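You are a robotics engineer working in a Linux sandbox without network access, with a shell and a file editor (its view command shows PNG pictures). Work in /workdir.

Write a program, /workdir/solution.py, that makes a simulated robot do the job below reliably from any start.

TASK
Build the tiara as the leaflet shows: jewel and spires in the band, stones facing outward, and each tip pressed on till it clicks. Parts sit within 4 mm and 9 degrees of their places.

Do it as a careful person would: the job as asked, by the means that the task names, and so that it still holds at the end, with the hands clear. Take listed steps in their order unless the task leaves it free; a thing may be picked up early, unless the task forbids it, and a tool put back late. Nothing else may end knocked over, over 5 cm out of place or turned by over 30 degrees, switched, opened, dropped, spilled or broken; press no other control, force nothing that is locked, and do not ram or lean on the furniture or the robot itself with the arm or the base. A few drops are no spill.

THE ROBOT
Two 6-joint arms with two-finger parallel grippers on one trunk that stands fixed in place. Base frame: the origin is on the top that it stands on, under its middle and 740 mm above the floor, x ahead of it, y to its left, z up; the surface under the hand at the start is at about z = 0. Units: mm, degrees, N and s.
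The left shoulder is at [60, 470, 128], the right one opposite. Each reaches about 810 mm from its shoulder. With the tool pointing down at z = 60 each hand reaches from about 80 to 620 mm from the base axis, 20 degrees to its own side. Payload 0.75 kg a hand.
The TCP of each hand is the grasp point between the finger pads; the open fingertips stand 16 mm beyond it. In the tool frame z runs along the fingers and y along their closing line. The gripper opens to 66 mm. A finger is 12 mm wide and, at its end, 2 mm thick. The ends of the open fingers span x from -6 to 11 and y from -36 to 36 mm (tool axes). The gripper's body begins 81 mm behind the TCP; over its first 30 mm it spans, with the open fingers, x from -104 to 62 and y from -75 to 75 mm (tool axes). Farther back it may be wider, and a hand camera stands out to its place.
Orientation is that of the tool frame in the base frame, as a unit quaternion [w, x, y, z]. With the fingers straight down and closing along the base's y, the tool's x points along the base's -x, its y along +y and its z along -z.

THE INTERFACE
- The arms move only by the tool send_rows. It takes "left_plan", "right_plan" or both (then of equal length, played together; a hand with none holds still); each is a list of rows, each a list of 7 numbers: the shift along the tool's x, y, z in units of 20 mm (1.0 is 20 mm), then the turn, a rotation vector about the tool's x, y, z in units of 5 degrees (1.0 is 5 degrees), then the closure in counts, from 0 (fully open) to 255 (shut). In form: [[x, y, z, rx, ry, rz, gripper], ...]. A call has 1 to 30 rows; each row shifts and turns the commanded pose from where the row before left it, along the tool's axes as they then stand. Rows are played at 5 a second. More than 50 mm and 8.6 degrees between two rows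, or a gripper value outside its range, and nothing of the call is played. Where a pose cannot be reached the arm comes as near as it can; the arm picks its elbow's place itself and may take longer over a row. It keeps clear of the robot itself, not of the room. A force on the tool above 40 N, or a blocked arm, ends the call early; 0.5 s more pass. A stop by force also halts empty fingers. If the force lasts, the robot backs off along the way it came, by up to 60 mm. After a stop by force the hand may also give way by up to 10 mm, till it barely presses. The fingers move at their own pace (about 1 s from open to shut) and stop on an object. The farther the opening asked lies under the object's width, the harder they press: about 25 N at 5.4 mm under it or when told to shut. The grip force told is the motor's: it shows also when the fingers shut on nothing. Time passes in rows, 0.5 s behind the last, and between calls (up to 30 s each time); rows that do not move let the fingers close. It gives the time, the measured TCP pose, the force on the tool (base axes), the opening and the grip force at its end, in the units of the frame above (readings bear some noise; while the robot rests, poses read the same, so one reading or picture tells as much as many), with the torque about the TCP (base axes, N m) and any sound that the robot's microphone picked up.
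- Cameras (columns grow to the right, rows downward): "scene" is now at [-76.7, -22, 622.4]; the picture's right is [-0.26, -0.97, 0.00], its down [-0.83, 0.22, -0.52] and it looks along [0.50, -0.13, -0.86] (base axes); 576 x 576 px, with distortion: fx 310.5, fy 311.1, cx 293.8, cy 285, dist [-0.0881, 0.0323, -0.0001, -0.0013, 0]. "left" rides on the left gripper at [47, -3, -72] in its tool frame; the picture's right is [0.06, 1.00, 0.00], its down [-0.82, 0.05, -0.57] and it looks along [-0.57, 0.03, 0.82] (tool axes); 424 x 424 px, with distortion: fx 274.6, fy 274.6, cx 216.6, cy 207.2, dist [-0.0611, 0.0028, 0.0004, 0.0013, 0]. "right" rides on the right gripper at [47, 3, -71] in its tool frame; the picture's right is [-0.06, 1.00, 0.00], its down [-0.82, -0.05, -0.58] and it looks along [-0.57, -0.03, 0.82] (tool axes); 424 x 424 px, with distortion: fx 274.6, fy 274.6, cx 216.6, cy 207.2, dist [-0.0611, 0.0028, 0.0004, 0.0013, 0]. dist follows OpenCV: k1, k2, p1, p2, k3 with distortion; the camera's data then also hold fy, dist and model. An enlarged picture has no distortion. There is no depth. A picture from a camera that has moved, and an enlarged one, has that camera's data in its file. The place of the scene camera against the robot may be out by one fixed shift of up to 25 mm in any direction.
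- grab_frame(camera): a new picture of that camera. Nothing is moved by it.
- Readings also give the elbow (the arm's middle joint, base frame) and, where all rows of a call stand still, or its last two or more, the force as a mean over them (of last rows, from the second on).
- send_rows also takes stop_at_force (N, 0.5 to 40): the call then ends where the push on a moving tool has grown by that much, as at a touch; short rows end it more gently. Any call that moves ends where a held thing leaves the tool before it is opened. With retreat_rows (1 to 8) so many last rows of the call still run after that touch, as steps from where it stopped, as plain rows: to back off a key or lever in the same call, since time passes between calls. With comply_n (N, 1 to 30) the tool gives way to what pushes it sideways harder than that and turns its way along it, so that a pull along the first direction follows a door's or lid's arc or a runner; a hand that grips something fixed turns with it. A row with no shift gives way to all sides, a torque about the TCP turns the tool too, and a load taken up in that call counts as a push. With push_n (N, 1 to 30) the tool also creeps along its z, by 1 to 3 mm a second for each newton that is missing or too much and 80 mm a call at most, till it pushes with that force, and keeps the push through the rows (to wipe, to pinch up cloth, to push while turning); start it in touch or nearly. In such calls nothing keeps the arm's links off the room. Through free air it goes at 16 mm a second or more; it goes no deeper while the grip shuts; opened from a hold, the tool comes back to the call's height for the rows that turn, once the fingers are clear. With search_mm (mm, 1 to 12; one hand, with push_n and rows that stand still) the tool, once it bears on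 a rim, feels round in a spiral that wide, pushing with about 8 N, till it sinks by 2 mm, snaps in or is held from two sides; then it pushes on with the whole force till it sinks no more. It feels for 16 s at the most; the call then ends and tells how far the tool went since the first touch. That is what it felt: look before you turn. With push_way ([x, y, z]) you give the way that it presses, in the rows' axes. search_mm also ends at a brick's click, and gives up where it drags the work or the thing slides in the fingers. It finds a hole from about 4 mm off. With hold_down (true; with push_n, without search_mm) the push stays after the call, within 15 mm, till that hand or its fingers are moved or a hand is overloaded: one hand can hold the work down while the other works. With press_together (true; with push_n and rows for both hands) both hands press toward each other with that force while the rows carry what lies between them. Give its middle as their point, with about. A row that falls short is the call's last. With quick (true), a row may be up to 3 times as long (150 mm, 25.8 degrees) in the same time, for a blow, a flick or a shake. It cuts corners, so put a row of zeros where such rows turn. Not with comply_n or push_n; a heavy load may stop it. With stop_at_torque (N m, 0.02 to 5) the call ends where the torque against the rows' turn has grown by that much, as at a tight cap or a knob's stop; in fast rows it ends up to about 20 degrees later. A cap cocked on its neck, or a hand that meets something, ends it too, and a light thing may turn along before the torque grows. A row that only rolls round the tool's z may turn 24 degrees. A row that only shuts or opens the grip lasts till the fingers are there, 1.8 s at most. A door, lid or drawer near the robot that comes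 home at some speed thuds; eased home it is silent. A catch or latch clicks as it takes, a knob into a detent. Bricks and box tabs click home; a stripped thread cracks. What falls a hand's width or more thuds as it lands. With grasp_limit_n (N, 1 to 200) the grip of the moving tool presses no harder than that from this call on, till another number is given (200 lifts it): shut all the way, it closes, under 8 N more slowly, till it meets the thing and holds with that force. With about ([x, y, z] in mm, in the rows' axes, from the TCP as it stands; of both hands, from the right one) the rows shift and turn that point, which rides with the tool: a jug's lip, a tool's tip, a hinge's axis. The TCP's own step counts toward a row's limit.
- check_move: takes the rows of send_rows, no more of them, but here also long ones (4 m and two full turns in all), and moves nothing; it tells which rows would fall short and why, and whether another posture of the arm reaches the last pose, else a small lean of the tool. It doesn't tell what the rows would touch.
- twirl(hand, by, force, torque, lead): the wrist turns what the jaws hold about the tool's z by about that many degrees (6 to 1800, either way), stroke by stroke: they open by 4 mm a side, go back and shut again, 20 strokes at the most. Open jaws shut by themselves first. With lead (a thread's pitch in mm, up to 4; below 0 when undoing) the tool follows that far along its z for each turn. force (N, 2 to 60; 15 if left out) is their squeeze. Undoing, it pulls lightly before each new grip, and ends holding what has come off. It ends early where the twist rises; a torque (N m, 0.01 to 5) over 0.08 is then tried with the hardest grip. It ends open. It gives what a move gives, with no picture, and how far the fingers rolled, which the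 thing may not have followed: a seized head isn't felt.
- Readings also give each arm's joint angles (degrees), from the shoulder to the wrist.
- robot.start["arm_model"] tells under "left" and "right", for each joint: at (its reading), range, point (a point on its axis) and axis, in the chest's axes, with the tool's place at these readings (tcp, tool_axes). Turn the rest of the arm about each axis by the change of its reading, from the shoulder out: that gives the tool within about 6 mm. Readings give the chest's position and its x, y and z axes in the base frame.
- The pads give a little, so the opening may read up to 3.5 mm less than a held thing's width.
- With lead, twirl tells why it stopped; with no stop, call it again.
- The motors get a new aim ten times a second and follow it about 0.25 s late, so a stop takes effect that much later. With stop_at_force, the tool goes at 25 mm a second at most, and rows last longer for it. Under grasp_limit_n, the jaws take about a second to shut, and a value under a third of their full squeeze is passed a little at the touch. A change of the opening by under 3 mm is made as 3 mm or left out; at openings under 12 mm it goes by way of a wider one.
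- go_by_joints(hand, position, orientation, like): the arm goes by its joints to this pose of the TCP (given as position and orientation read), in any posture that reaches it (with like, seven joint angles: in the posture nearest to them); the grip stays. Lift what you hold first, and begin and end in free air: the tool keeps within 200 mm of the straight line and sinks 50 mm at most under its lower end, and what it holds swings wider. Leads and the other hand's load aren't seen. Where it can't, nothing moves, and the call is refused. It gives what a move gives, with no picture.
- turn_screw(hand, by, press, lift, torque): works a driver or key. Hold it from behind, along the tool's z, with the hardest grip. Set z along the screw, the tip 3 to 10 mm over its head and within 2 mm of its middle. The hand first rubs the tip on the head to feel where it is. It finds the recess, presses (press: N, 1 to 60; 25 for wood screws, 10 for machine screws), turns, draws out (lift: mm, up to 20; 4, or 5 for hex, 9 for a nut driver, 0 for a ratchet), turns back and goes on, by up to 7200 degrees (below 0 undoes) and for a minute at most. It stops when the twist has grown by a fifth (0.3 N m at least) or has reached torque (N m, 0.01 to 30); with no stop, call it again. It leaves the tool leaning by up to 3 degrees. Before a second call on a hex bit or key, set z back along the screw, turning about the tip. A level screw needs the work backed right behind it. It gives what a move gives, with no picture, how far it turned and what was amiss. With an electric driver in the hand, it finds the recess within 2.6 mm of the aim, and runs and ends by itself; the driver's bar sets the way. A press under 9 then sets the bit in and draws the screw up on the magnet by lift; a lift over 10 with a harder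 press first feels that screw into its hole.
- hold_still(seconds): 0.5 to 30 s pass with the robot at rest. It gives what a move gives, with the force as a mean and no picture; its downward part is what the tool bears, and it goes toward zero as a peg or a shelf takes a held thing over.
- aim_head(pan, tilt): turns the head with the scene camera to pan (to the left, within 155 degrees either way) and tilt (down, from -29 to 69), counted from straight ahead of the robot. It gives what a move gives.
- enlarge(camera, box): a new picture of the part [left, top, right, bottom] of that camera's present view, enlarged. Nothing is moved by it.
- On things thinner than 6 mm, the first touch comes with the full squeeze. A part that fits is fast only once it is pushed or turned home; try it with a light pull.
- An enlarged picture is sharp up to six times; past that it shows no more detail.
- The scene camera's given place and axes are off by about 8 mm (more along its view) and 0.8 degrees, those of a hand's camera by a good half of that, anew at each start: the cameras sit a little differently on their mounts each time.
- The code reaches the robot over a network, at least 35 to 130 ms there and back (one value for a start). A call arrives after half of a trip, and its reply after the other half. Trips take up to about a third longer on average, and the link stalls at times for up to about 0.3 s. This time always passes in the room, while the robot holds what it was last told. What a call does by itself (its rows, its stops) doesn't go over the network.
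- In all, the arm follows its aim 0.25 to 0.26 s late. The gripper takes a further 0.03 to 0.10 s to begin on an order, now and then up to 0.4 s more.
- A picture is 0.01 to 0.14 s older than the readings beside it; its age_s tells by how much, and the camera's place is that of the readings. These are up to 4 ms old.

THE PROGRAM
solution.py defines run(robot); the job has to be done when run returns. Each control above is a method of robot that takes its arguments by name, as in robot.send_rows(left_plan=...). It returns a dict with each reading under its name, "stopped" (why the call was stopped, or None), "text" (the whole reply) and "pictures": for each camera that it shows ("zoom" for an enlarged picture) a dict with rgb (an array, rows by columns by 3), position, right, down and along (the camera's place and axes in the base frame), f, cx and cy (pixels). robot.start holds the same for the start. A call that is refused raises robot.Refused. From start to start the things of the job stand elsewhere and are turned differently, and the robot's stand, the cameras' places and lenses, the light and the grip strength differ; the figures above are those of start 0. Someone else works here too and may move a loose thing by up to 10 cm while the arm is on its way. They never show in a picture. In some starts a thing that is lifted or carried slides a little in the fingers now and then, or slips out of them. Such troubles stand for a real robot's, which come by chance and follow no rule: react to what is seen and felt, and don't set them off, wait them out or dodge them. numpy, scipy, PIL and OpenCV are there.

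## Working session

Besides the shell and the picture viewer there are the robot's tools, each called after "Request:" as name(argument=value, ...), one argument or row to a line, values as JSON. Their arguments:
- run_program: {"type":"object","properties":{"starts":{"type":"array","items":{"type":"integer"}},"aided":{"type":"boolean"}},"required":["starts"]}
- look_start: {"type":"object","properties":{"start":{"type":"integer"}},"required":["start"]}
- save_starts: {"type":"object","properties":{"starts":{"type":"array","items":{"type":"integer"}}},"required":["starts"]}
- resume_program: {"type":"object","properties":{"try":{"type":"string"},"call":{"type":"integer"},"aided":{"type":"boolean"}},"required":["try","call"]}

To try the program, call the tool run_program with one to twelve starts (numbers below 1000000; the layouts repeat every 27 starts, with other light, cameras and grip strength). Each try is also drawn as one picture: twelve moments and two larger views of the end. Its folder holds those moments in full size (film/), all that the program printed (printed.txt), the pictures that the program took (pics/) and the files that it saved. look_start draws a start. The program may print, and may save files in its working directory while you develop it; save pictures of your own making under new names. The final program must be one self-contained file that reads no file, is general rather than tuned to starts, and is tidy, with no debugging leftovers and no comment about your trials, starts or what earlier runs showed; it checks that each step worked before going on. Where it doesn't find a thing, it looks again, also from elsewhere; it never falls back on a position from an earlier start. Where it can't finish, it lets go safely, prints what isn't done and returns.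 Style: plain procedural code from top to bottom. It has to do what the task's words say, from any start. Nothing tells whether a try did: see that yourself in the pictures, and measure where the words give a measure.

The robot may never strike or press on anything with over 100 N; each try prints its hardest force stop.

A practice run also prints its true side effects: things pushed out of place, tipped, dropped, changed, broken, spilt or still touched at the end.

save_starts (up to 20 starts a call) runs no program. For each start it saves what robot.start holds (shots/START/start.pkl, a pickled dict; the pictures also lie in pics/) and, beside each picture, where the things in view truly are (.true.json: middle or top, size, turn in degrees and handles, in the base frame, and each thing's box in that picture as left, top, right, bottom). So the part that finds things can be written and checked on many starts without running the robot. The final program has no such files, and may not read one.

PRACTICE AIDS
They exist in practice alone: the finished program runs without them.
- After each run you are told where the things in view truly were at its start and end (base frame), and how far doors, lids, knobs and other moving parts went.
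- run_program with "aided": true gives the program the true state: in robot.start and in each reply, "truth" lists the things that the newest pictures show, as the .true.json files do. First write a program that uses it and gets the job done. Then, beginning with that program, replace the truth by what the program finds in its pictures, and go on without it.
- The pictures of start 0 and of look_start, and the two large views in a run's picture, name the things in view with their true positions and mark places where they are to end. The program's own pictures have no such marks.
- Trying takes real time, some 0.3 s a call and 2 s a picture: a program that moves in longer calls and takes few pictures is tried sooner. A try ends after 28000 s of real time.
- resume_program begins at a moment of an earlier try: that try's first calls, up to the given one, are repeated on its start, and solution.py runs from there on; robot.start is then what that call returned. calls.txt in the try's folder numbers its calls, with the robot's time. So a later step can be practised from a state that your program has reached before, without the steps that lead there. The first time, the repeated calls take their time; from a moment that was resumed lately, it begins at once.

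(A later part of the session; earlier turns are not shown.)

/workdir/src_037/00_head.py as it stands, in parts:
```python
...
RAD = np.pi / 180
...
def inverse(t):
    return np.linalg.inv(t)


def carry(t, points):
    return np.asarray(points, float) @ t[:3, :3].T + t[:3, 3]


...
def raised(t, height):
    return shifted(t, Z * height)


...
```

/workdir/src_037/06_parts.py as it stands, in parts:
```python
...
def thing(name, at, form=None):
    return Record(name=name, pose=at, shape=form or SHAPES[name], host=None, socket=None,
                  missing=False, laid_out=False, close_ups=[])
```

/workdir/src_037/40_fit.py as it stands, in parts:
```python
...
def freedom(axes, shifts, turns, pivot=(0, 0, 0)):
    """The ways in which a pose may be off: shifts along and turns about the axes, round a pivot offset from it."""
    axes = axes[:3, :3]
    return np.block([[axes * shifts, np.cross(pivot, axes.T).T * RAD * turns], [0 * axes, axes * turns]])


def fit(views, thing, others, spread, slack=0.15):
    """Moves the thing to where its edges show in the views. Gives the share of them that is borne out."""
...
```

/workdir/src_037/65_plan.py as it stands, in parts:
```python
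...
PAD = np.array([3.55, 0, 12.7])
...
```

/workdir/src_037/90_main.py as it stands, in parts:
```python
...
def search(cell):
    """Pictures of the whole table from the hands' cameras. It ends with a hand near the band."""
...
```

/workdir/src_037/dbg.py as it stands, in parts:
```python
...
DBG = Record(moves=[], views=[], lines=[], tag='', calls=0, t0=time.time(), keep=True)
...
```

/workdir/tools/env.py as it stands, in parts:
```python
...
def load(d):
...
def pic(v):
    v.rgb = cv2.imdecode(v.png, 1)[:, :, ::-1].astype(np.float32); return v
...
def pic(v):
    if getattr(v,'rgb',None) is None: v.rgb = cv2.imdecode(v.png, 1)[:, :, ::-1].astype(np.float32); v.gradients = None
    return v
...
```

```bash
cd /workdir; export OMP_NUM_THREADS=1; cat tools/fits.py; cat tools/env.py; python tools/fits.py runs/042_start120 155,159,162,165 2>&1 | tail -3
```

```text
# usage: fits.py RUN fit ids... [-vID view ids] -> v/s.png
exec(open('/workdir/tools/env.py').read())
ims=[]; size=400
for a in sys.argv[1:]:
    if a.startswith('runs'): cell,V,M=load(a)
    elif a[0]=='s': size=int(a[1:])
    elif a[0]=='v': im=pic(V[int(a[1:])]).rgb[:,:,::-1].astype(np.uint8).copy(); cv2.putText(im,a,(3,16),0,.6,(0,255,255),1); ims.append(im)
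    else: ims+=draw(V,*[cell.fits[int(b)] for b in a.split('+')],k=1)
ims=[cv2.resize(i,(size,size),interpolation=cv2.INTER_AREA) for i in ims]; c=min(len(ims),1600//size)
ims+=[0*ims[0]]*(-len(ims)%c)
cv2.imwrite('/workdir/v/s.png',np.vstack([np.hstack(ims[i:i+c]) for i in range(0,len(ims),c)]))
# loads the program's sources into one namespace for offline work
import sys, pickle, glob, json, os, time
sys.path.insert(0,'/workdir/tools')
for _f in sorted(glob.glob('/workdir/src/[0-9]*.py'))+['/workdir/src/dbg.py']:
    exec(compile(open(_f).read(), _f, 'exec'))
from mont import mont
def unplain(x):
    if isinstance(x, dict) and x.get('__rec'): return Record(**{k: unplain(v) for k, v in x.items() if k != '__rec'})
    if isinstance(x, list): return [unplain(v) for v in x]
    return x
def load(d):
    L = pickle.load(open(d + '/log.pkl', 'rb'))
    cell = L['cell'] if isinstance(L['cell'], Record) else unplain(L['cell'])
    cell.left, cell.right = cell.arms
    cell.robot = Record(start=L['start']); cell.scene_given = getattr(cell, 'scene_given', picture_pose(L['start']['pictures']['scene'])); cell.setbacks = 0; cell.duds = []; cell.backdrop = []
    views = []; W = {}
    for i, v in enumerate(L['views']):
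        r = Record(**v); r.index = i; r.screens = [l for a, (q, w) in zip(cell.arms, v.get('arms', ())) for l in limbs(a, q, w) if a.name != v['arm'] or l.name == 'finger']; r.arm = getattr(cell, v['arm']) if v['arm'] else None
        r.wood = wood_hue(np.asarray(L['start']['pictures'][v['arm'] or 'scene']['rgb']) + 6.0) if i < 1000 and (v['arm'] or 'scene') not in W else W[v['arm'] or 'scene']; W[v['arm'] or 'scene'] = r.wood
        views.append(r)
    cell.fits = L.get('fits')
    for p in getattr(cell, 'parts', []) + getattr(cell, 'fixtures', []): p.shape = SHAPES[p.name]; p.missing = getattr(p, 'missing', False)
    return cell, views, L['moves']
def pic(v):
    v.rgb = cv2.imdecode(v.png, 1)[:, :, ::-1].astype(np.float32); return v
def plane(v, T, xr, yr, g=0.05, grid=2):
    """picture laid on the xy plane of pose T, with a grid; x to the right, y up"""
    xs = np.arange(xr[0], xr[1], g); ys = np.arange(yr[1], yr[0], -g)
    x, y = np.meshgrid(xs, ys)
    px = project(v, carry(T, np.dstack([x, y, 0 * x]))).astype(np.float32)
    im = cv2.remap(pic(v).rgb, px, None, cv2.INTER_CUBIC).clip(0, 255).astype(np.uint8)[:, :, ::-1].copy()
    o = im.copy()
    for a in np.arange(np.ceil(xr[0] / grid) * grid, xr[1], grid):
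        c = int(round((a - xr[0]) / g)); cv2.line(o, (c, 0), (c, 9999), (0, 255, 0), 1); cv2.putText(im, '%g' % a, (c + 2, 12), 0, 0.38, (0, 255, 255), 1); cv2.putText(o, '%g' % a, (c + 2, 12), 0, 0.38, (0, 255, 255), 1)
    for a in np.arange(np.ceil(yr[0] / grid) * grid, yr[1], grid):
        c = int(round((yr[1] - a) / g)); cv2.line(o, (0, c), (9999, c), (0, 255, 0), 1); cv2.putText(im, '%g' % a, (2, c - 2), 0, 0.38, (0, 255, 255), 1); cv2.putText(o, '%g' % a, (2, c - 2), 0, 0.38, (0, 255, 255), 1)
    return cv2.addWeighted(im, 0.7, o, 0.3, 0)
def side(ims, out='/workdir/v/s.png'):
    h = max(i.shape[0] for i in ims)
    cv2.imwrite(out, np.hstack([np.vstack([i, np.zeros((h - len(i), i.shape[1], 3), np.uint8)]) for i in ims]))
def triangulate(vs, pxs):
    A = np.zeros((3, 3)); b = np.zeros(3)
    for v, p in zip(vs, pxs):
        r = rays(v, np.array(p, float)); M = np.eye(3) - np.outer(r, r); A += M; b += M @ v.pose[:3, 3]
    return np.linalg.solve(A, b)
def pic(v):
    if getattr(v,'rgb',None) is None: v.rgb = cv2.imdecode(v.png, 1)[:, :, ::-1].astype(np.float32); v.gradients = None
    return v
def draw(V, *fits, k=2, crop=False):
    """pictures of the fits' views with the model's points: green where borne out"""
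    ims = {}
    for F in fits:
        n = 0
        for i, P, pts in zip(F['views'], F['poses'], F['points']):
            v = pic(V[i]); v = Record(**vars(v)); v.pose = P
            if i not in ims:
                ims[i] = cv2.resize(v.rgb[:, :, ::-1].astype(np.uint8), None, fx=k, fy=k, interpolation=cv2.INTER_CUBIC)
                cv2.putText(ims[i], '%d %s %.2f' % (i, F['name'], F['fitness'].mean()), (3, 14), 0, 0.5, (0, 255, 255), 1)
            for p, f in zip(project(v, pts), F['fitness'][n:]):
                cv2.circle(ims[i], tuple(int(c) for c in np.round(((p + 0.5) * k - 0.5) * 16)), 14, (0, 255, 0) if f > 0.4 else (0, 0, 255), -1, cv2.LINE_AA, 4)
            n += len(pts)
    return list(ims.values())
def tune(score, params, steps, rounds=3, show=True):
    """coordinate search; params dict, steps dict"""
    best = score(params)
    for r in range(rounds):
        for k, s in steps.items():
            s = s * 0.5 ** r
            for sign in (1, -1):
                ok = False
                for _ in range(6):
                    p = dict(params); p[k] += sign * s; v = score(p)
                    if v <= best: break
                    best, params, ok = v, p, True
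                if ok: break
        if show: print('%.3f' % best, {k: round(float(v), 2) for k, v in params.items()})
    score(params)
    return params
class Still:
    """a robot that only gives enlargements of its start pictures"""
    def __init__(s, n): s.start = pickle.load(open('/workdir/shots/%d/start.pkl' % n, 'rb')); s.n = n
    def enlarge(s, camera, box):
        p = s.start['pictures'][camera]; n = len(p['rgb']); k = n / (box[2] - box[0])
        K = np.array([[p['f'], 0, p['cx']], [0, p.get('fy', p['f']), p['cy']], [0, 0, 1]])
        K2 = np.array([[p['f'] * k, 0, (p['cx'] - box[0] + .5) * k - .5], [0, p['f'] * k, (p['cy'] - box[1] + .5) * k - .5], [0, 0, 1]])
        return {'pictures': {'zoom': dict(p, rgb=cv2.undistort(np.array(p['rgb']), K, np.array(p['dist']), None, K2), f=K2[0, 0], cx=K2[0, 2], cy=K2[1, 2])}}
def truth(n): return json.load(open(glob.glob('/workdir/shots/%d/pics/*scene.true.json' % n)[0]))['things']
def still_cell(n):
    robot = Still(n); cell = Record(robot=robot, scene_given=picture_pose(robot.start['pictures']['scene']), setbacks=0, duds=[], backdrop=[])
    cell.left, cell.right = cell.arms = [make_arm(robot, 'left'), make_arm(robot, 'right')]
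    start_filter(cell); return cell
    else: ims+=draw(V,*[cell.fits[int(b)] for b in a.split('+')],k=1)
                                  ~~~^^^
ValueError: invalid literal for int() with base 10: '155,159,162,165'
```

```bash
cd /workdir; export OMP_NUM_THREADS=1; python tools/fits.py runs/042_start120 s530 157 v104 v105 v106 158+162 2>&1 | tail -3
```

```text
(no output)
```

View /workdir/v/s.png

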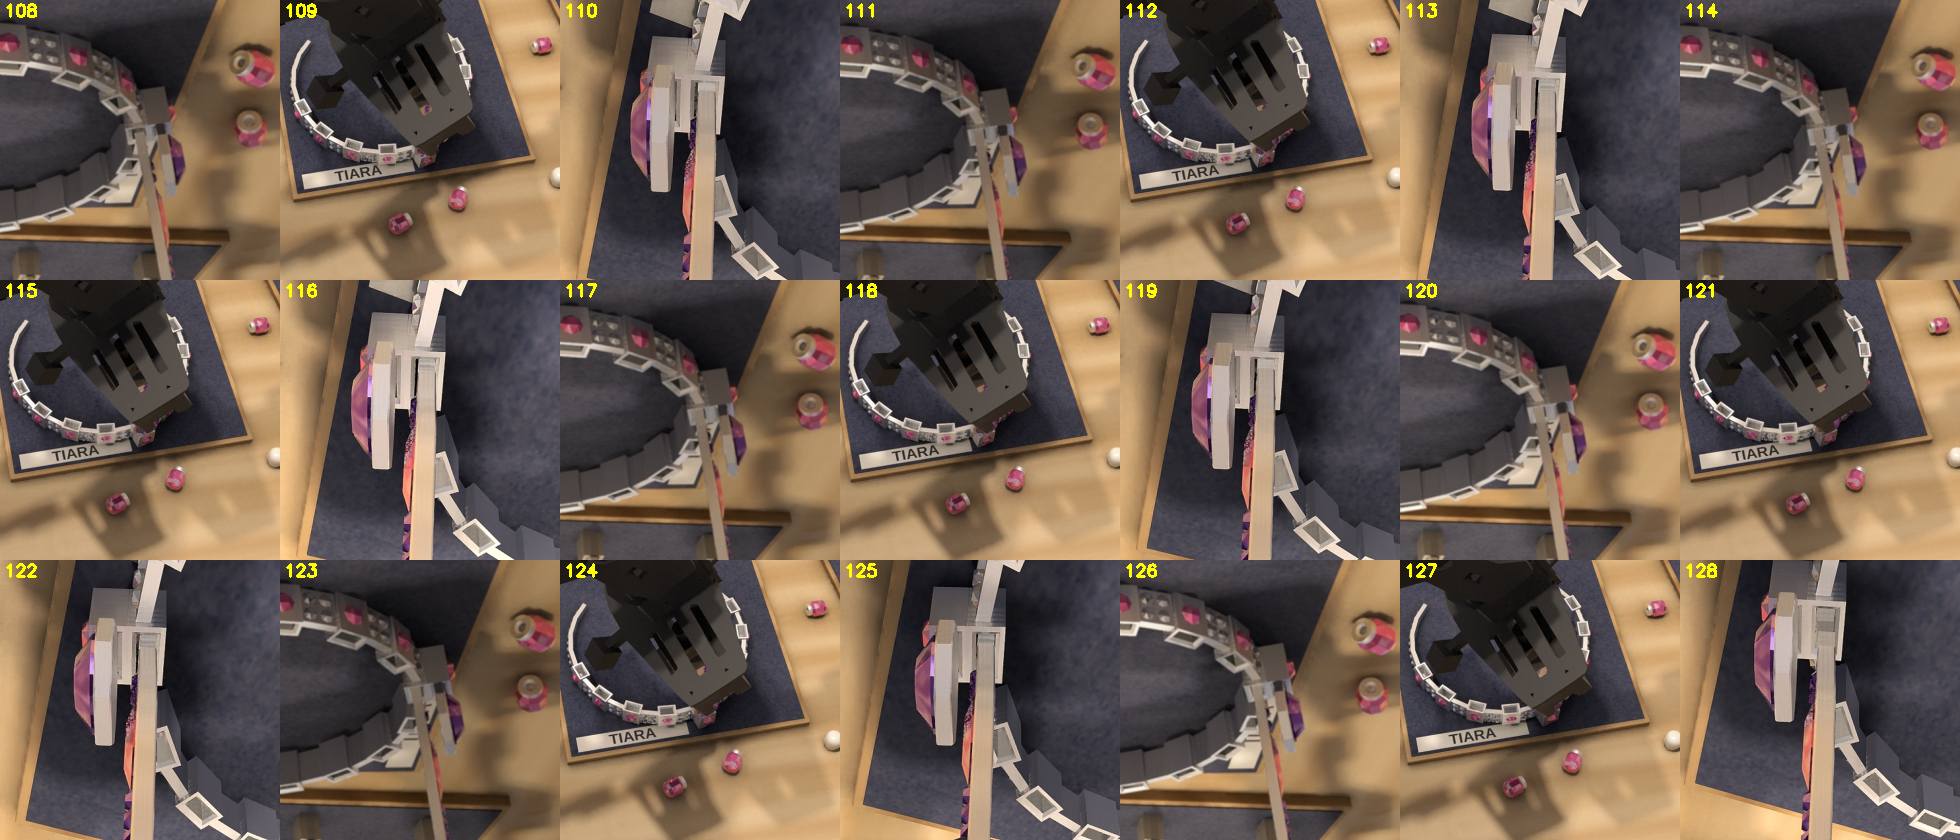

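```bash
cd /workdir; export OMP_NUM_THREADS=1; cat > t63.py <<'E'
exec(open('/workdir/tools/env.py').read())
cell,V,M=load(sys.argv[1]); name=sys.argv[2]; a,b=int(sys.argv[3]),int(sys.argv[4])
last=None
for i,F in enumerate(cell.fits):
    if F['name']!=name: continue
    c=V[F['views'][0]].call
    if not a<=c<=b or F['views']==last: continue
    last=F['views']
    m=[m for m in M if m['call']<=c][-1]
    h=inverse(m['tool'])@F['start']
    pad=carry(inverse(h),PAD)
    print(i,c,F['views'],[len(p) for p in F['points']],'pad in part',pad,'axis in tool',h[:3,2], 'sc %.2f'%F['fitness'].mean())
E
python t63.py runs/042_start120 'tallest spire' 190 925
```

```text
159 204 [107, 108, 109] [308, 307, 0] pad in part [-0.    2.08 63.99] axis in tool [-0.42  0.   -0.91] sc 0.69
164 212 [110, 111, 112] [315, 329, 0] pad in part [-0.26  2.58 63.85] axis in tool [-0.42 -0.02 -0.91] sc 0.65
168 218 [113, 114, 115] [215, 217, 0] pad in part [-0.38  2.63 63.93] axis in tool [-0.42 -0.01 -0.91] sc 0.62
172 223 [116, 117, 118] [217, 330, 0] pad in part [-0.15  2.76 64.01] axis in tool [-0.42 -0.01 -0.91] sc 0.63
176 230 [119, 120, 121] [220, 332, 0] pad in part [-0.28  2.88 64.15] axis in tool [-0.43 -0.01 -0.9 ] sc 0.65
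180 236 [122, 123, 124] [220, 326, 0] pad in part [-0.43  2.92 64.35] axis in tool [-0.44 -0.01 -0.9 ] sc 0.64
184 244 [125, 126, 127] [223, 336, 0] pad in part [-0.34  3.22 64.45] axis in tool [-0.46 -0.01 -0.89] sc 0.64
188 258 [128, 129, 130] [323, 301, 0] pad in part [-0.53  2.1  63.91] axis in tool [-0.48 -0.02 -0.88] sc 0.56
193 266 [131, 132, 133] [331, 339, 0] pad in part [-0.49  2.38 64.9 ] axis in tool [-0.47 -0.01 -0.88] sc 0.52
197 275 [134, 135, 136] [331, 313, 0] pad in part [-0.33  2.51 64.83] axis in tool [-0.47 -0.01 -0.88] sc 0.58
202 279 [137, 138, 139] [341, 314, 0] pad in part [-0.44  3.4  65.78] axis in tool [-0.5  -0.02 -0.86] sc 0.51
206 287 [140, 141, 142] [341, 315, 0] pad in part [-0.54  3.35 65.87] axis in tool [-0.5  -0.01 -0.87] sc 0.53
210 295 [143, 144, 145] [230, 318, 0] pad in part [-0.5   3.51 65.76] axis in tool [-0.5  -0.02 -0.87] sc 0.48
214 299 [146, 147, 148] [330, 330, 0] pad in part [-0.43  3.68 64.  ] axis in tool [-0.46 -0.02 -0.89] sc 0.50
218 307 [149, 150, 151] [334, 330, 0] pad in part [-0.35  3.97 64.05] axis in tool [-0.47 -0.02 -0.88] sc 0.55
222 316 [152, 153, 154] [337, 311, 0] pad in part [-0.42  4.03 64.09] axis in tool [-0.47 -0.01 -0.88] sc 0.52
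227 324 [155, 156, 157] [343, 321, 0] pad in part [-0.5   5.   64.38] axis in tool [-0.48 -0.   -0.88] sc 0.56
231 332 [158, 159, 160] [342, 324, 0] pad in part [-0.52  5.01 64.31] axis in tool [-0.48 -0.01 -0.88] sc 0.51
235 339 [161, 162, 163] [342, 323, 0] pad in part [-0.58  5.18 64.21] axis in tool [-0.48 -0.01 -0.88] sc 0.49
239 343 [164, 165] [297, 0] pad in part [-0.17  6.1  63.91] axis in tool [-0.54 -0.01 -0.84] sc 0.52
243 350 [166, 167] [312, 0] pad in part [-0.81  5.85 64.09] axis in tool [-0.54 -0.01 -0.84] sc 0.40
247 357 [168, 169, 170] [364, 328, 0] pad in part [-0.86  5.12 68.22] axis in tool [-0.55 -0.02 -0.84] sc 0.36
251 364 [171, 172, 173] [363, 296, 0] pad in part [-0.47  4.25 69.43] axis in tool [-0.5  -0.01 -0.86] sc 0.52
256 372 [174, 175, 176] [365, 318, 0] pad in part [-0.41  5.34 68.76] axis in tool [-0.5  -0.02 -0.86] sc 0.55
260 380 [177, 178, 179] [363, 324, 0] pad in part [-0.49  5.44 68.53] axis in tool [-0.51 -0.01 -0.86] sc 0.54
264 385 [180, 181, 182] [364, 322, 0] pad in part [-0.63  5.52 68.4 ] axis in tool [-0.5  -0.02 -0.86] sc 0.53
268 396 [186, 187, 188] [373, 383, 369] pad in part [-0.5   5.62 68.17] axis in tool [-0.5  -0.02 -0.86] sc 0.55
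273 402 [189, 190, 191] [379, 402, 367] pad in part [-0.41  3.47 72.62] axis in tool [-0.54 -0.01 -0.84] sc 0.57
277 410 [192, 193] [410, 374] pad in part [ 0.09  3.61 74.57] axis in tool [-0.56 -0.01 -0.83] sc 0.55
281 416 [194, 195] [405, 377] pad in part [ 0.08  3.37 74.89] axis in tool [-0.56 -0.01 -0.83] sc 0.54
286 451 [221, 222, 223] [0, 423, 423] pad in part [-104.8  -162.41  165.58] axis in tool [-0.34 -0.01 -0.94] sc 0.57
306 481 [248, 249, 250] [424, 423, 401] pad in part [-3.35 -1.19 94.35] axis in tool [-0.42 -0.   -0.91] sc 0.61
310 499 [254, 255, 256] [302, 307, 0] pad in part [ 0.   -0.29 64.05] axis in tool [-0.42  0.   -0.91] sc 0.49
315 503 [257, 258, 259] [309, 308, 0] pad in part [-0.17  1.31 64.07] axis in tool [-0.46 -0.   -0.89] sc 0.53
319 511 [260, 261, 262] [317, 326, 0] pad in part [-0.59  1.27 64.21] axis in tool [-0.46 -0.   -0.89] sc 0.60
323 520 [263, 264, 265] [312, 310, 0] pad in part [-0.36  1.2  64.2 ] axis in tool [-0.46 -0.01 -0.89] sc 0.57
328 527 [266, 267, 268] [219, 330, 0] pad in part [-0.32  1.44 64.4 ] axis in tool [-0.49 -0.01 -0.87] sc 0.58
332 535 [269, 270, 271] [321, 328, 0] pad in part [-0.15  0.3  65.22] axis in tool [-0.49 -0.02 -0.87] sc 0.61
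336 541 [272, 273, 274] [320, 327, 0] pad in part [-0.38  0.31 65.28] axis in tool [-0.5  -0.01 -0.87] sc 0.62
340 550 [275, 276, 277] [321, 305, 0] pad in part [-0.47  0.33 65.33] axis in tool [-0.5  -0.01 -0.86] sc 0.64
345 558 [278, 279, 280] [326, 335, 0] pad in part [-0.31  0.75 65.4 ] axis in tool [-0.51 -0.01 -0.86] sc 0.65
349 566 [281, 282, 283] [324, 330, 0] pad in part [-0.54  0.73 65.39] axis in tool [-0.51 -0.01 -0.86] sc 0.64
353 574 [284, 285, 286] [329, 339, 0] pad in part [-0.45  0.82 65.41] axis in tool [-0.52 -0.02 -0.85] sc 0.62
357 582 [287, 288, 289] [330, 331, 0] pad in part [-0.22  0.93 65.47] axis in tool [-0.53 -0.01 -0.85] sc 0.64
361 588 [290, 291, 292] [329, 333, 0] pad in part [-0.39  0.72 65.36] axis in tool [-0.52 -0.02 -0.85] sc 0.64
365 597 [293, 294, 295] [323, 306, 0] pad in part [-0.19  0.65 65.4 ] axis in tool [-0.52 -0.02 -0.85] sc 0.64
370 605 [296, 297, 298] [328, 330, 0] pad in part [-0.4   0.69 65.49] axis in tool [-0.53 -0.02 -0.85] sc 0.64
374 613 [299, 300, 301] [330, 336, 0] pad in part [-0.21  0.81 65.42] axis in tool [-0.53 -0.01 -0.85] sc 0.59
378 621 [302, 303, 304] [329, 219, 0] pad in part [-0.38  0.71 65.45] axis in tool [-0.53 -0.02 -0.85] sc 0.65
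382 629 [305, 306, 307] [221, 219, 0] pad in part [-0.38  0.73 65.38] axis in tool [-0.53 -0.01 -0.85] sc 0.59
386 638 [308, 309, 310] [218, 199, 0] pad in part [-0.17  0.73 65.31] axis in tool [-0.53 -0.01 -0.85] sc 0.57
391 646 [311, 312, 313] [212, 219, 0] pad in part [-0.38  0.77 65.29] axis in tool [-0.53 -0.01 -0.85] sc 0.55
395 654 [314, 315, 316] [331, 332, 0] pad in part [-0.34  0.69 65.28] axis in tool [-0.53 -0.01 -0.85] sc 0.57
399 662 [317, 318, 319] [331, 340, 0] pad in part [-0.23  0.9  65.35] axis in tool [-0.53 -0.01 -0.85] sc 0.55
403 670 [320, 321, 322] [329, 335, 0] pad in part [-0.32  0.99 65.68] axis in tool [-0.5  -0.01 -0.87] sc 0.57
407 678 [323, 324, 325] [332, 339, 0] pad in part [-0.37  1.3  65.79] axis in tool [-0.51 -0.02 -0.86] sc 0.55
411 692 [329, 330, 331] [340, 437, 434] pad in part [-0.25  1.31 65.82] axis in tool [-0.51 -0.01 -0.86] sc 0.55
416 699 [332, 333, 334] [346, 435, 443] pad in part [-0.18 -0.31 71.38] axis in tool [-0.54 -0.01 -0.84] sc 0.59
420 705 [335, 336, 337] [347, 404, 441] pad in part [ 0.08 -0.5  71.08] axis in tool [-0.54 -0.01 -0.84] sc 0.61
425 713 [338, 339, 340] [352, 435, 442] pad in part [ 0.13 -0.33 70.95] axis in tool [-0.56 -0.02 -0.83] sc 0.57
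429 720 [341, 342, 343] [351, 435, 441] pad in part [-0.24 -0.34 70.78] axis in tool [-0.56 -0.01 -0.83] sc 0.58
434 756 [369, 370, 371] [0, 424, 427] pad in part [-106.05 -163.44  165.77] axis in tool [-0.35 -0.   -0.94] sc 0.55
458 843 [419, 420, 421] [0, 0, 427] pad in part [-88.36 340.84 160.96] axis in tool [-0.34 -0.   -0.94] sc 0.58
506 876 [447, 448, 449] [426, 424, 406] pad in part [-1.01 -0.72 93.91] axis in tool [-0.42  0.   -0.91] sc 0.59
510 895 [453, 454, 455] [299, 311, 0] pad in part [-0.    0.44 64.3 ] axis in tool [-0.42  0.   -0.91] sc 0.47
515 903 [456, 457, 458] [306, 336, 0] pad in part [-0.56  0.94 64.38] axis in tool [-0.42 -0.01 -0.91] sc 0.46
519 911 [459, 460, 461] [311, 330, 0] pad in part [-0.35  1.35 66.31] axis in tool [-0.4  -0.01 -0.92] sc 0.47
522 918 [462, 463, 464] [421, 420, 0] pad in part [-0.71  0.88 98.64] axis in tool [-0.4  -0.01 -0.91] sc 0.63
```

```bash
cd /workdir; export OMP_NUM_THREADS=1; cat > t64.py <<'E'
# in-hand pose right after the lift, from the holder-check pictures
exec(open('/workdir/tools/env.py').read())
import re
DBG.keep=False
for d in sorted(glob.glob(sys.argv[1])):
    cell,V,M=load(d)
    L=open(d+'/notes.txt').read().split('\n'); up=None; out=[]
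    for l in L:
        m=re.search(r'PLAN (\w+ (?:jewel|spire))',l)
        if m: name=m.group(1); up=0
        if 'UPRIGHT' in l: up=np.linalg.norm([float(x) for x in re.findall(r'-?\d+\.\d*',l.split('UPRIGHT')[1])][3:])
        m=re.match(r'\[(\d+) v(\d+)\] shut',l)
        if m: shut=int(m.group(1))
        m=re.match(r'\[(\d+) v(\d+)\] PULL holder',l)
        if m:
            c=int(m.group(1)); n=int(m.group(2))
            F=[F for F in cell.fits if F['name']==name and V[F['views'][0]].call<shut][-1]
            H=[F for F in cell.fits if F['name']=='holder' and F['views'][-1]==n-1][-1]
            views=[]
            for i,P in zip(H['views'],H['poses']):
                v=pic(V[i]); v.pose=P; views.append(v)
            m0=[m for m in M if m['call']<=shut][-1]; m1=[m for m in M if m['call']<=c][-1]
            hold=inverse(m0['tool'])@F['pose']; hold[1,3]-=carry(hold,np.array([0,0,carry(inverse(hold),PAD)[2]]))[1]
            tool=m1['tool']; at=tool@hold
            spread=freedom(tool,(1,.4,1),(1.5,2,1.5),carry(tool,PAD)-at[:3,3])
            res=[]
            for drop,share in [(0,1),(0,3),(4,2),(9,2)]:
                t=thing(name,raised(at,-drop)); s=fit(views,t,[],spread*share,0.25)
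                h=inverse(tool)@t.pose
                res.append((s-share/100-drop/300,carry(inverse(h),PAD)[2]-carry(inverse(hold),PAD)[2],(np.arcsin(h[0,2])-np.arcsin(hold[0,2]))/RAD))
            b=max(res); out.append('%s%s %.1f/%.0f'%(name.split()[0],'*%.0f'%up if up else '',b[1],b[2]))
            for v in views: v.rgb=None; v.gradients=None
    print(d[-8:],' | '.join(out))
E
python t64.py 'runs/042*'
```

```text
start116 front*2 0.3/-0 | tallest*2 0.5/0 | tall 0.4/1 | tall 0.4/-0 | medium -0.5/-2 | medium 0.3/-0 | short -0.2/-1 | short -0.2/1 | shortest -0.4/1 | shortest 0.4/-0
start117 front*2 0.2/-1 | tallest*2 0.4/-1 | tall -0.7/1 | tall 0.3/0 | medium 1.0/2 | medium 0.1/0 | short 0.7/-1 | short -0.3/-0 | shortest 0.6/-0 | shortest 0.0/1
start118 front -1.1/-0 | tallest*2 -0.1/1 | tall -1.0/0 | tall 0.4/0 | medium 0.0/-1 | medium 0.5/0 | short 0.3/-1 | short 0.0/1 | shortest -0.3/-0 | shortest 0.5/-0
start119 front 0.2/-1 | tallest*2 -1.6/0 | tall 0.8/0 | tall -0.7/0 | medium -0.9/-1 | medium 0.9/0 | short -0.5/1 | short -0.2/1 | shortest -0.3/-0 | shortest -0.5/-1
start120 front 0.0/4 | tallest*2 7.8/1 | tallest*5 3.6/0 | tallest 0.1/0 | tall 2.0/-1 | tall 0.0/0 | medium 3.6/-13 | medium 0.9/-0 | short -0.8/-1 | short 0.2/0 | shortest 0.4/-2 | shortest -0.6/-1
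start121 front*2 9.4/1 | tallest*2 0.5/0 | tall 0.3/-0 | tall 0.2/0 | medium 0.7/0 | medium 0.3/0 | short 0.4/-2 | short -0.3/1 | shortest -0.6/0 | shortest 4.1/-1
start122 front*2 0.7/-1 | tallest*2 -0.7/-1 | tall 0.9/-0 | tall 0.7/-0 | medium 1.0/1 | medium 0.9/-0 | short 1.4/2 | short -0.1/1 | shortest 0.2/0 | shortest -0.2/0
start123 front 0.7/-0 | tallest*2 0.1/0 | tall -0.2/-0 | tall 0.9/0 | medium -0.3/0 | medium 1.0/-0 | short 0.7/-1 | short 1.1/1 | shortest -0.8/-1 | shortest 0.5/-0
start124 front*2 -0.2/-1 | tallest*2 -0.6/0 | tall 0.5/0 | tall 0.3/0 | medium -0.2/1 | medium 0.0/-0 | short 0.6/0 | short 0.5/0 | shortest -0.0/-0 | shortest 0.1/1
start133 front -0.0/0 | tallest*2 -0.2/1 | tall 1.1/0 | tall -0.3/0 | medium 2.0/3 | medium 2.7/-1 | medium*2 0.3/0 | short 0.6/-1 | short 0.0/-0 | shortest -0.1/-2 | shortest 0.3/0
```

```bash
cd /workdir; export OMP_NUM_THREADS=1; cat > t65.py <<'E'
# slide at the end of each insertion: pad height over the seat at the last 'down' minus that at the grip
exec(open('/workdir/tools/env.py').read())
import re
for d in sorted(glob.glob(sys.argv[1])):
    cell,V,M=load(d)
    L=open(d+'/notes.txt').read().split('\n'); out=[]; name=None; downs=0; last=None
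    def pad(c): return carry([m for m in M if m['call']<=c][-1]['tool'],PAD)[2]
    for l in L:
        m=re.match(r'\[(\d+) v(\d+)\] (.*)',l)
        if not m: continue
        c,t=int(m.group(1)),m.group(3)
        if t.startswith(('SITS','TROUBLE')) and name and last: out.append('%s %.1f(%d)'%(name.split()[0],pad(last)-12.6-(z0-10.4),downs)); last=None; name=None
        p=re.search(r'PLAN (\w+ (?:jewel|spire))',t)
        if p: name=p.group(1); downs=0; last=None
        if t.startswith('shut'): z0=pad(c)
        if t.startswith('entered'): downs+=1
        if t.startswith('down'): last=c
    print(d[-8:],' | '.join(out))
E
python t65.py 'runs/042*'
```

```text
start116 front -0.4(2) | tallest 0.9(1) | tall 0.5(1) | tall 0.7(1) | medium 0.2(1) | medium 0.4(1) | short 0.3(1) | short 0.8(1) | shortest 0.2(1) | shortest 1.0(1)
start117 front 1.6(1) | tallest 0.4(1) | tall 0.2(1) | tall 0.1(1) | medium 0.9(1) | medium -0.0(1) | short 0.1(1) | short 0.5(1) | shortest 0.4(1) | shortest 0.1(1)
start118 front 0.7(1) | tallest 2.6(4) | tall 0.3(1) | tall 0.5(1) | medium 2.7(1) | medium 0.3(1) | short 0.5(1) | short 1.2(1) | shortest 0.4(1) | shortest 0.4(1)
start119 front -0.2(1) | tallest -0.2(1) | tall 0.2(1) | tall -0.3(1) | medium -0.3(1) | medium 0.1(1) | short -0.3(1) | short 0.0(1) | shortest -0.1(1) | shortest -0.3(1)
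start120 front 0.3(1) | tallest 8.9(5) | tallest 6.3(5) | tallest 1.6(1) | tall 5.4(2) | tall 0.3(1) | medium 0.5(1) | medium 0.1(1) | short 0.9(1) | short 0.2(1) | shortest 1.0(1) | shortest -0.4(1)
start121 front -0.3(1) | tallest 3.1(1) | tall -0.1(1) | tall 0.7(1) | medium -0.4(1) | medium 0.6(1) | short 0.5(1) | short 0.7(1) | shortest 3.4(1) | shortest 1.3(1)
start122 front 0.2(1) | tallest 0.3(1) | tall 2.8(1) | tall 0.7(1) | medium 0.5(1) | medium 0.6(1) | short 0.2(1) | short 0.4(1) | shortest 0.3(1) | shortest 2.6(1)
start123 front -0.0(1) | tallest 0.9(1) | tall 0.2(1) | tall 1.4(4) | medium 1.3(1) | medium 0.6(1) | short 0.0(1) | short 1.5(1) | shortest -0.8(1) | shortest -0.2(1)
start124 front 0.4(1) | tallest 0.4(1) | tall 0.9(1) | tall 2.5(1) | medium 1.4(1) | medium 0.2(1) | short 0.6(1) | short 2.5(1) | shortest 0.3(1) | shortest 1.0(1)
start133 front -0.4(1) | tallest 0.1(1) | tall -0.0(1) | tall 1.4(1) | medium 3.7(1) | medium 4.6(5) | medium 0.7(1) | short 0.3(1) | short 3.1(1) | shortest -0.3(1) | shortest 0.3(1)
```

```bash
cd /workdir; export OMP_NUM_THREADS=1; awk '/PLAN crystal/{c++} c>=5' runs/042_start133/notes.txt | grep "PLAN\|rests\|TROUBLE\|again" | grep -v "pearl" | cut -c1-170 | head -50; python tools/fits.py runs/041_start106 s400 496 499 521 2>&1 | tail -3
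```

```text
[954 v456] PLAN crystal tip right ease 2.8 opening 24 lean [12, 0] [ 256.28 -271.85   -1.66] [ 288.42 -395.94    8.  ]
[960 v459] again 0.88 crystal tip [ 255.84 -275.04    8.  ] [ 254.84 -273.04    7.14]
[960 v459] rests 448 crystal tip [(114, -54, 121, 0.49), (89, -60, 14, 0.28), (12, -125, 14, 0.33), (0, 110, 13, 0.29), (90, -49, 5, 0.26)]
[960 v459] PLAN crystal tip right ease 2.1 opening 19 lean [16, 15] [ 249.41 -265.95   11.8 ] [ 292.92 -403.74   14.92]
[966 v462] again 0.85 crystal tip [ 256.22 -274.61    8.  ] [ 254.22 -272.61    8.13]
[966 v462] rests 449 crystal tip [(1, -164, 35, 0.33), (89, -60, 35, 0.3), (89, 121, 22, 0.28), (94, -58, 17, 0.29), (5, -119, 15, 0.32)]
[966 v462] PLAN crystal tip right ease 3.5 opening 24 lean [35, 35] [ 254.79 -273.45   -0.67] [ 288.42 -395.94    8.  ]
[973 v465] again 0.87 crystal tip [ 255.59 -274.51    8.  ] [ 254.59 -273.51    8.33]
[973 v465] rests 450 crystal tip [(112, -55, 174, 0.48), (89, -61, 36, 0.29), (1, -152, 21, 0.29), (89, 121, 6, 0.26), (90, 120, -2, 0.27)]
[973 v465] TROUBLE the crystal tip is hard to make out
[1034 v523] rests 462 crystal tip [(89, 1, 164, 0.53), (89, 1, 131, 0.53), (89, 1, 130, 0.53), (90, 7, 77, 0.38), (149, -85, 68, 0.35)]
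[1034 v523] rests 463 crystal tip [(89, 21, 134, 0.46), (89, 21, 119, 0.44), (88, 21, 105, 0.46), (88, 21, 105, 0.46), (90, -158, 24, 0.3)]
[1034 v523] rests 464 crystal tip [(90, -61, -11, 0.22), (90, 62, -12, 0.21), (93, -60, -14, 0.25), (90, 133, -17, 0.2), (89, 88, -21, 0.18)]
[1034 v523] PLAN crystal tip right ease 0.9 opening 24 lean [21, 15] [ 252.13 -268.44    7.16] [225.5    7.79   7.03]
[1041 v526] again 0.83 crystal tip [ 255.43 -275.35    8.  ] [ 256.43 -276.35    7.07]
[1041 v526] rests 473 crystal tip [(0, 171, 9, 0.29), (8, -134, 6, 0.33), (90, 121, 1, 0.25), (90, 133, -1, 0.25), (90, -50, -5, 0.24)]
[1041 v526] PLAN crystal tip right ease 3.4 opening 24 lean [14, 14] [ 255.17 -272.86   -0.99] [ 288.42 -395.94    8.  ]
[1047 v529] again 0.88 crystal tip [ 255.15 -274.86    8.  ] [ 255.15 -272.86    8.01]
[1047 v529] rests 474 crystal tip [(112, -54, 115, 0.51), (11, -134, 23, 0.36), (0, -142, 21, 0.31), (94, -51, 10, 0.29), (90, -55, 7, 0.26)]
[1047 v529] PLAN crystal tip right ease 2.1 opening 19 lean [15, 15] [ 249.46 -266.12   11.62] [ 292.92 -403.74   14.92]
[1053 v532] again 0.85 crystal tip [ 255.29 -274.86    8.  ] [ 254.29 -272.86    8.12]
[1053 v532] rests 475 crystal tip [(1, -153, 32, 0.32), (96, -55, 26, 0.3), (5, -126, 22, 0.33), (89, -57, 21, 0.28), (89, 120, 6, 0.26)]
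[1053 v532] PLAN crystal tip right ease 3.5 opening 24 lean [35, 35] [ 255.01 -273.42   -0.94] [ 288.42 -395.94    8.  ]
[1060 v535] again 0.87 crystal tip [ 255.82 -274.51    8.  ] [ 254.82 -273.51    8.06]
[1060 v535] rests 476 crystal tip [(89, -60, 31, 0.28), (98, -55, 29, 0.3), (1, -159, 18, 0.28), (6, -108, 9, 0.29), (89, 120, -2, 0.25)]
[1060 v535] TROUBLE the crystal tip is hard to make out
[1121 v593] rests 488 crystal tip [(89, 1, 162, 0.53), (89, 1, 130, 0.53), (89, 1, 130, 0.53), (90, 6, 84, 0.39), (149, -85, 68, 0.35)]
[1121 v593] rests 489 crystal tip [(89, 21, 135, 0.47), (89, 21, 119, 0.44), (88, 21, 106, 0.46), (88, 21, 106, 0.46), (90, -158, 25, 0.3)]
[1121 v593] rests 490 crystal tip [(90, 62, -12, 0.21), (90, 133, -19, 0.19), (89, 128, -25, 0.17), (90, -76, -27, 0.18), (89, 87, -27, 0.16)]
[1210 v645] rests 509 crystal tip [(89, 2, 118, 0.44), (89, 1, 118, 0.44), (88, 2, 98, 0.45), (88, 2, 98, 0.45), (88, 2, 98, 0.45)]
[1210 v645] rests 510 crystal tip [(0, 28, -16, 0.21), (89, 21, -20, 0.21), (5, -7, -23, 0.23), (88, 22, -35, 0.21), (90, -119, -58, 0.15)]
[1210 v645] rests 511 crystal tip [(89, -61, 21, 0.29), (0, -161, 12, 0.28), (90, -57, 11, 0.3), (90, -53, 11, 0.3), (90, -50, 10, 0.27)]
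[1210 v645] rests 527 crystal tip [(90, -58, 22, 0.29), (0, 169, 12, 0.28), (90, -57, 10, 0.29), (89, 121, 8, 0.27), (73, 123, 6, 0.29)]
[1210 v645] rests 529 crystal tip [(88, 2, 98, 0.45), (89, 6, 54, 0.34), (9, 160, 9, 0.32), (0, -152, 1, 0.25), (89, -176, -16, 0.21)]
[1210 v645] rests 531 crystal tip [(92, -177, 13, 0.31), (89, -165, -15, 0.22), (9, -177, -30, 0.21), (0, 74, -39, 0.14), (89, -79, -44, 0.17)]
[1210 v645] rests 532 crystal tip [(102, -56, 28, 0.33), (90, -56, 28, 0.3), (0, 176, 11, 0.28), (89, 123, 6, 0.26), (7, -167, -1, 0.29)]
[1210 v645] rests 534 crystal tip [(89, 22, 99, 0.44), (89, 21, 99, 0.44), (87, 22, 86, 0.46), (87, 22, 86, 0.45), (90, -166, 24, 0.29)]
[1210 v645] rests 535 crystal tip [(147, 51, -27, 0.21), (144, 48, -29, 0.23), (89, 120, -31, 0.18), (149, 175, -36, 0.19), (89, 88, -39, 0.17)]
[1210 v645] rests 536 crystal tip [(89, 2, 120, 0.45), (89, 1, 116, 0.44), (88, 2, 98, 0.45), (88, 2, 97, 0.45), (90, -179, 40, 0.34)]
[1210 v645] rests 541 crystal tip [(89, 20, 77, 0.4), (89, 20, 74, 0.39), (89, 21, 61, 0.4), (89, 21, 60, 0.39), (90, -167, 25, 0.3)]
[1210 v645] PLAN crystal tip right ease 5.0 opening 24 lean [0, 0] [ 418.64 -399.81   14.43] [ 292.92 -403.74   14.92]
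[1216 v648] again 0.92 crystal tip [ 427.08 -394.66   16.  ] [ 427.08 -396.66   14.46]
[1216 v648] rests 542 crystal tip [(89, 20, 63, 0.36), (89, 20, 50, 0.36), (0, -29, -12, 0.22), (89, -174, -21, 0.2), (90, 121, -23, 0.19)]
[1229 v648] PLAN crystal tip right ease 3.6 opening 24 lean [38, 51] [ 292.92 -403.74   14.92] [ 231.85 -170.45   71.16]
[1236 v651] again 0.71 crystal tip [ 286.42 -394.94   16.  ] [ 288.42 -395.94   14.92]
[1236 v651] rests 543 crystal tip [(90, 120, 39, 0.44), (89, 119, 29, 0.39), (90, -59, 27, 0.35), (90, 120, 26, 0.45), (90, 120, 26, 0.44)]
[1292 v669] PLAN crystal tip right ease 2.3 opening 19 lean [19, 0] [ 249.71 -265.2     9.43] [ 292.92 -403.74   14.92]
[1300 v672] again 0.89 crystal tip [ 255.53 -275.53    8.  ] [ 254.53 -272.53    7.41]
[1300 v672] rests 565 crystal tip [(89, -56, 28, 0.32), (101, -54, 22, 0.35), (89, -57, 16, 0.33), (89, -50, 2, 0.26), (89, 120, 0, 0.25)]
[1300 v672] PLAN crystal tip right ease 1.7 opening 19 lean [20, 15] [ 248.81 -265.48    7.38] [ 292.92 -403.74   14.92]
```

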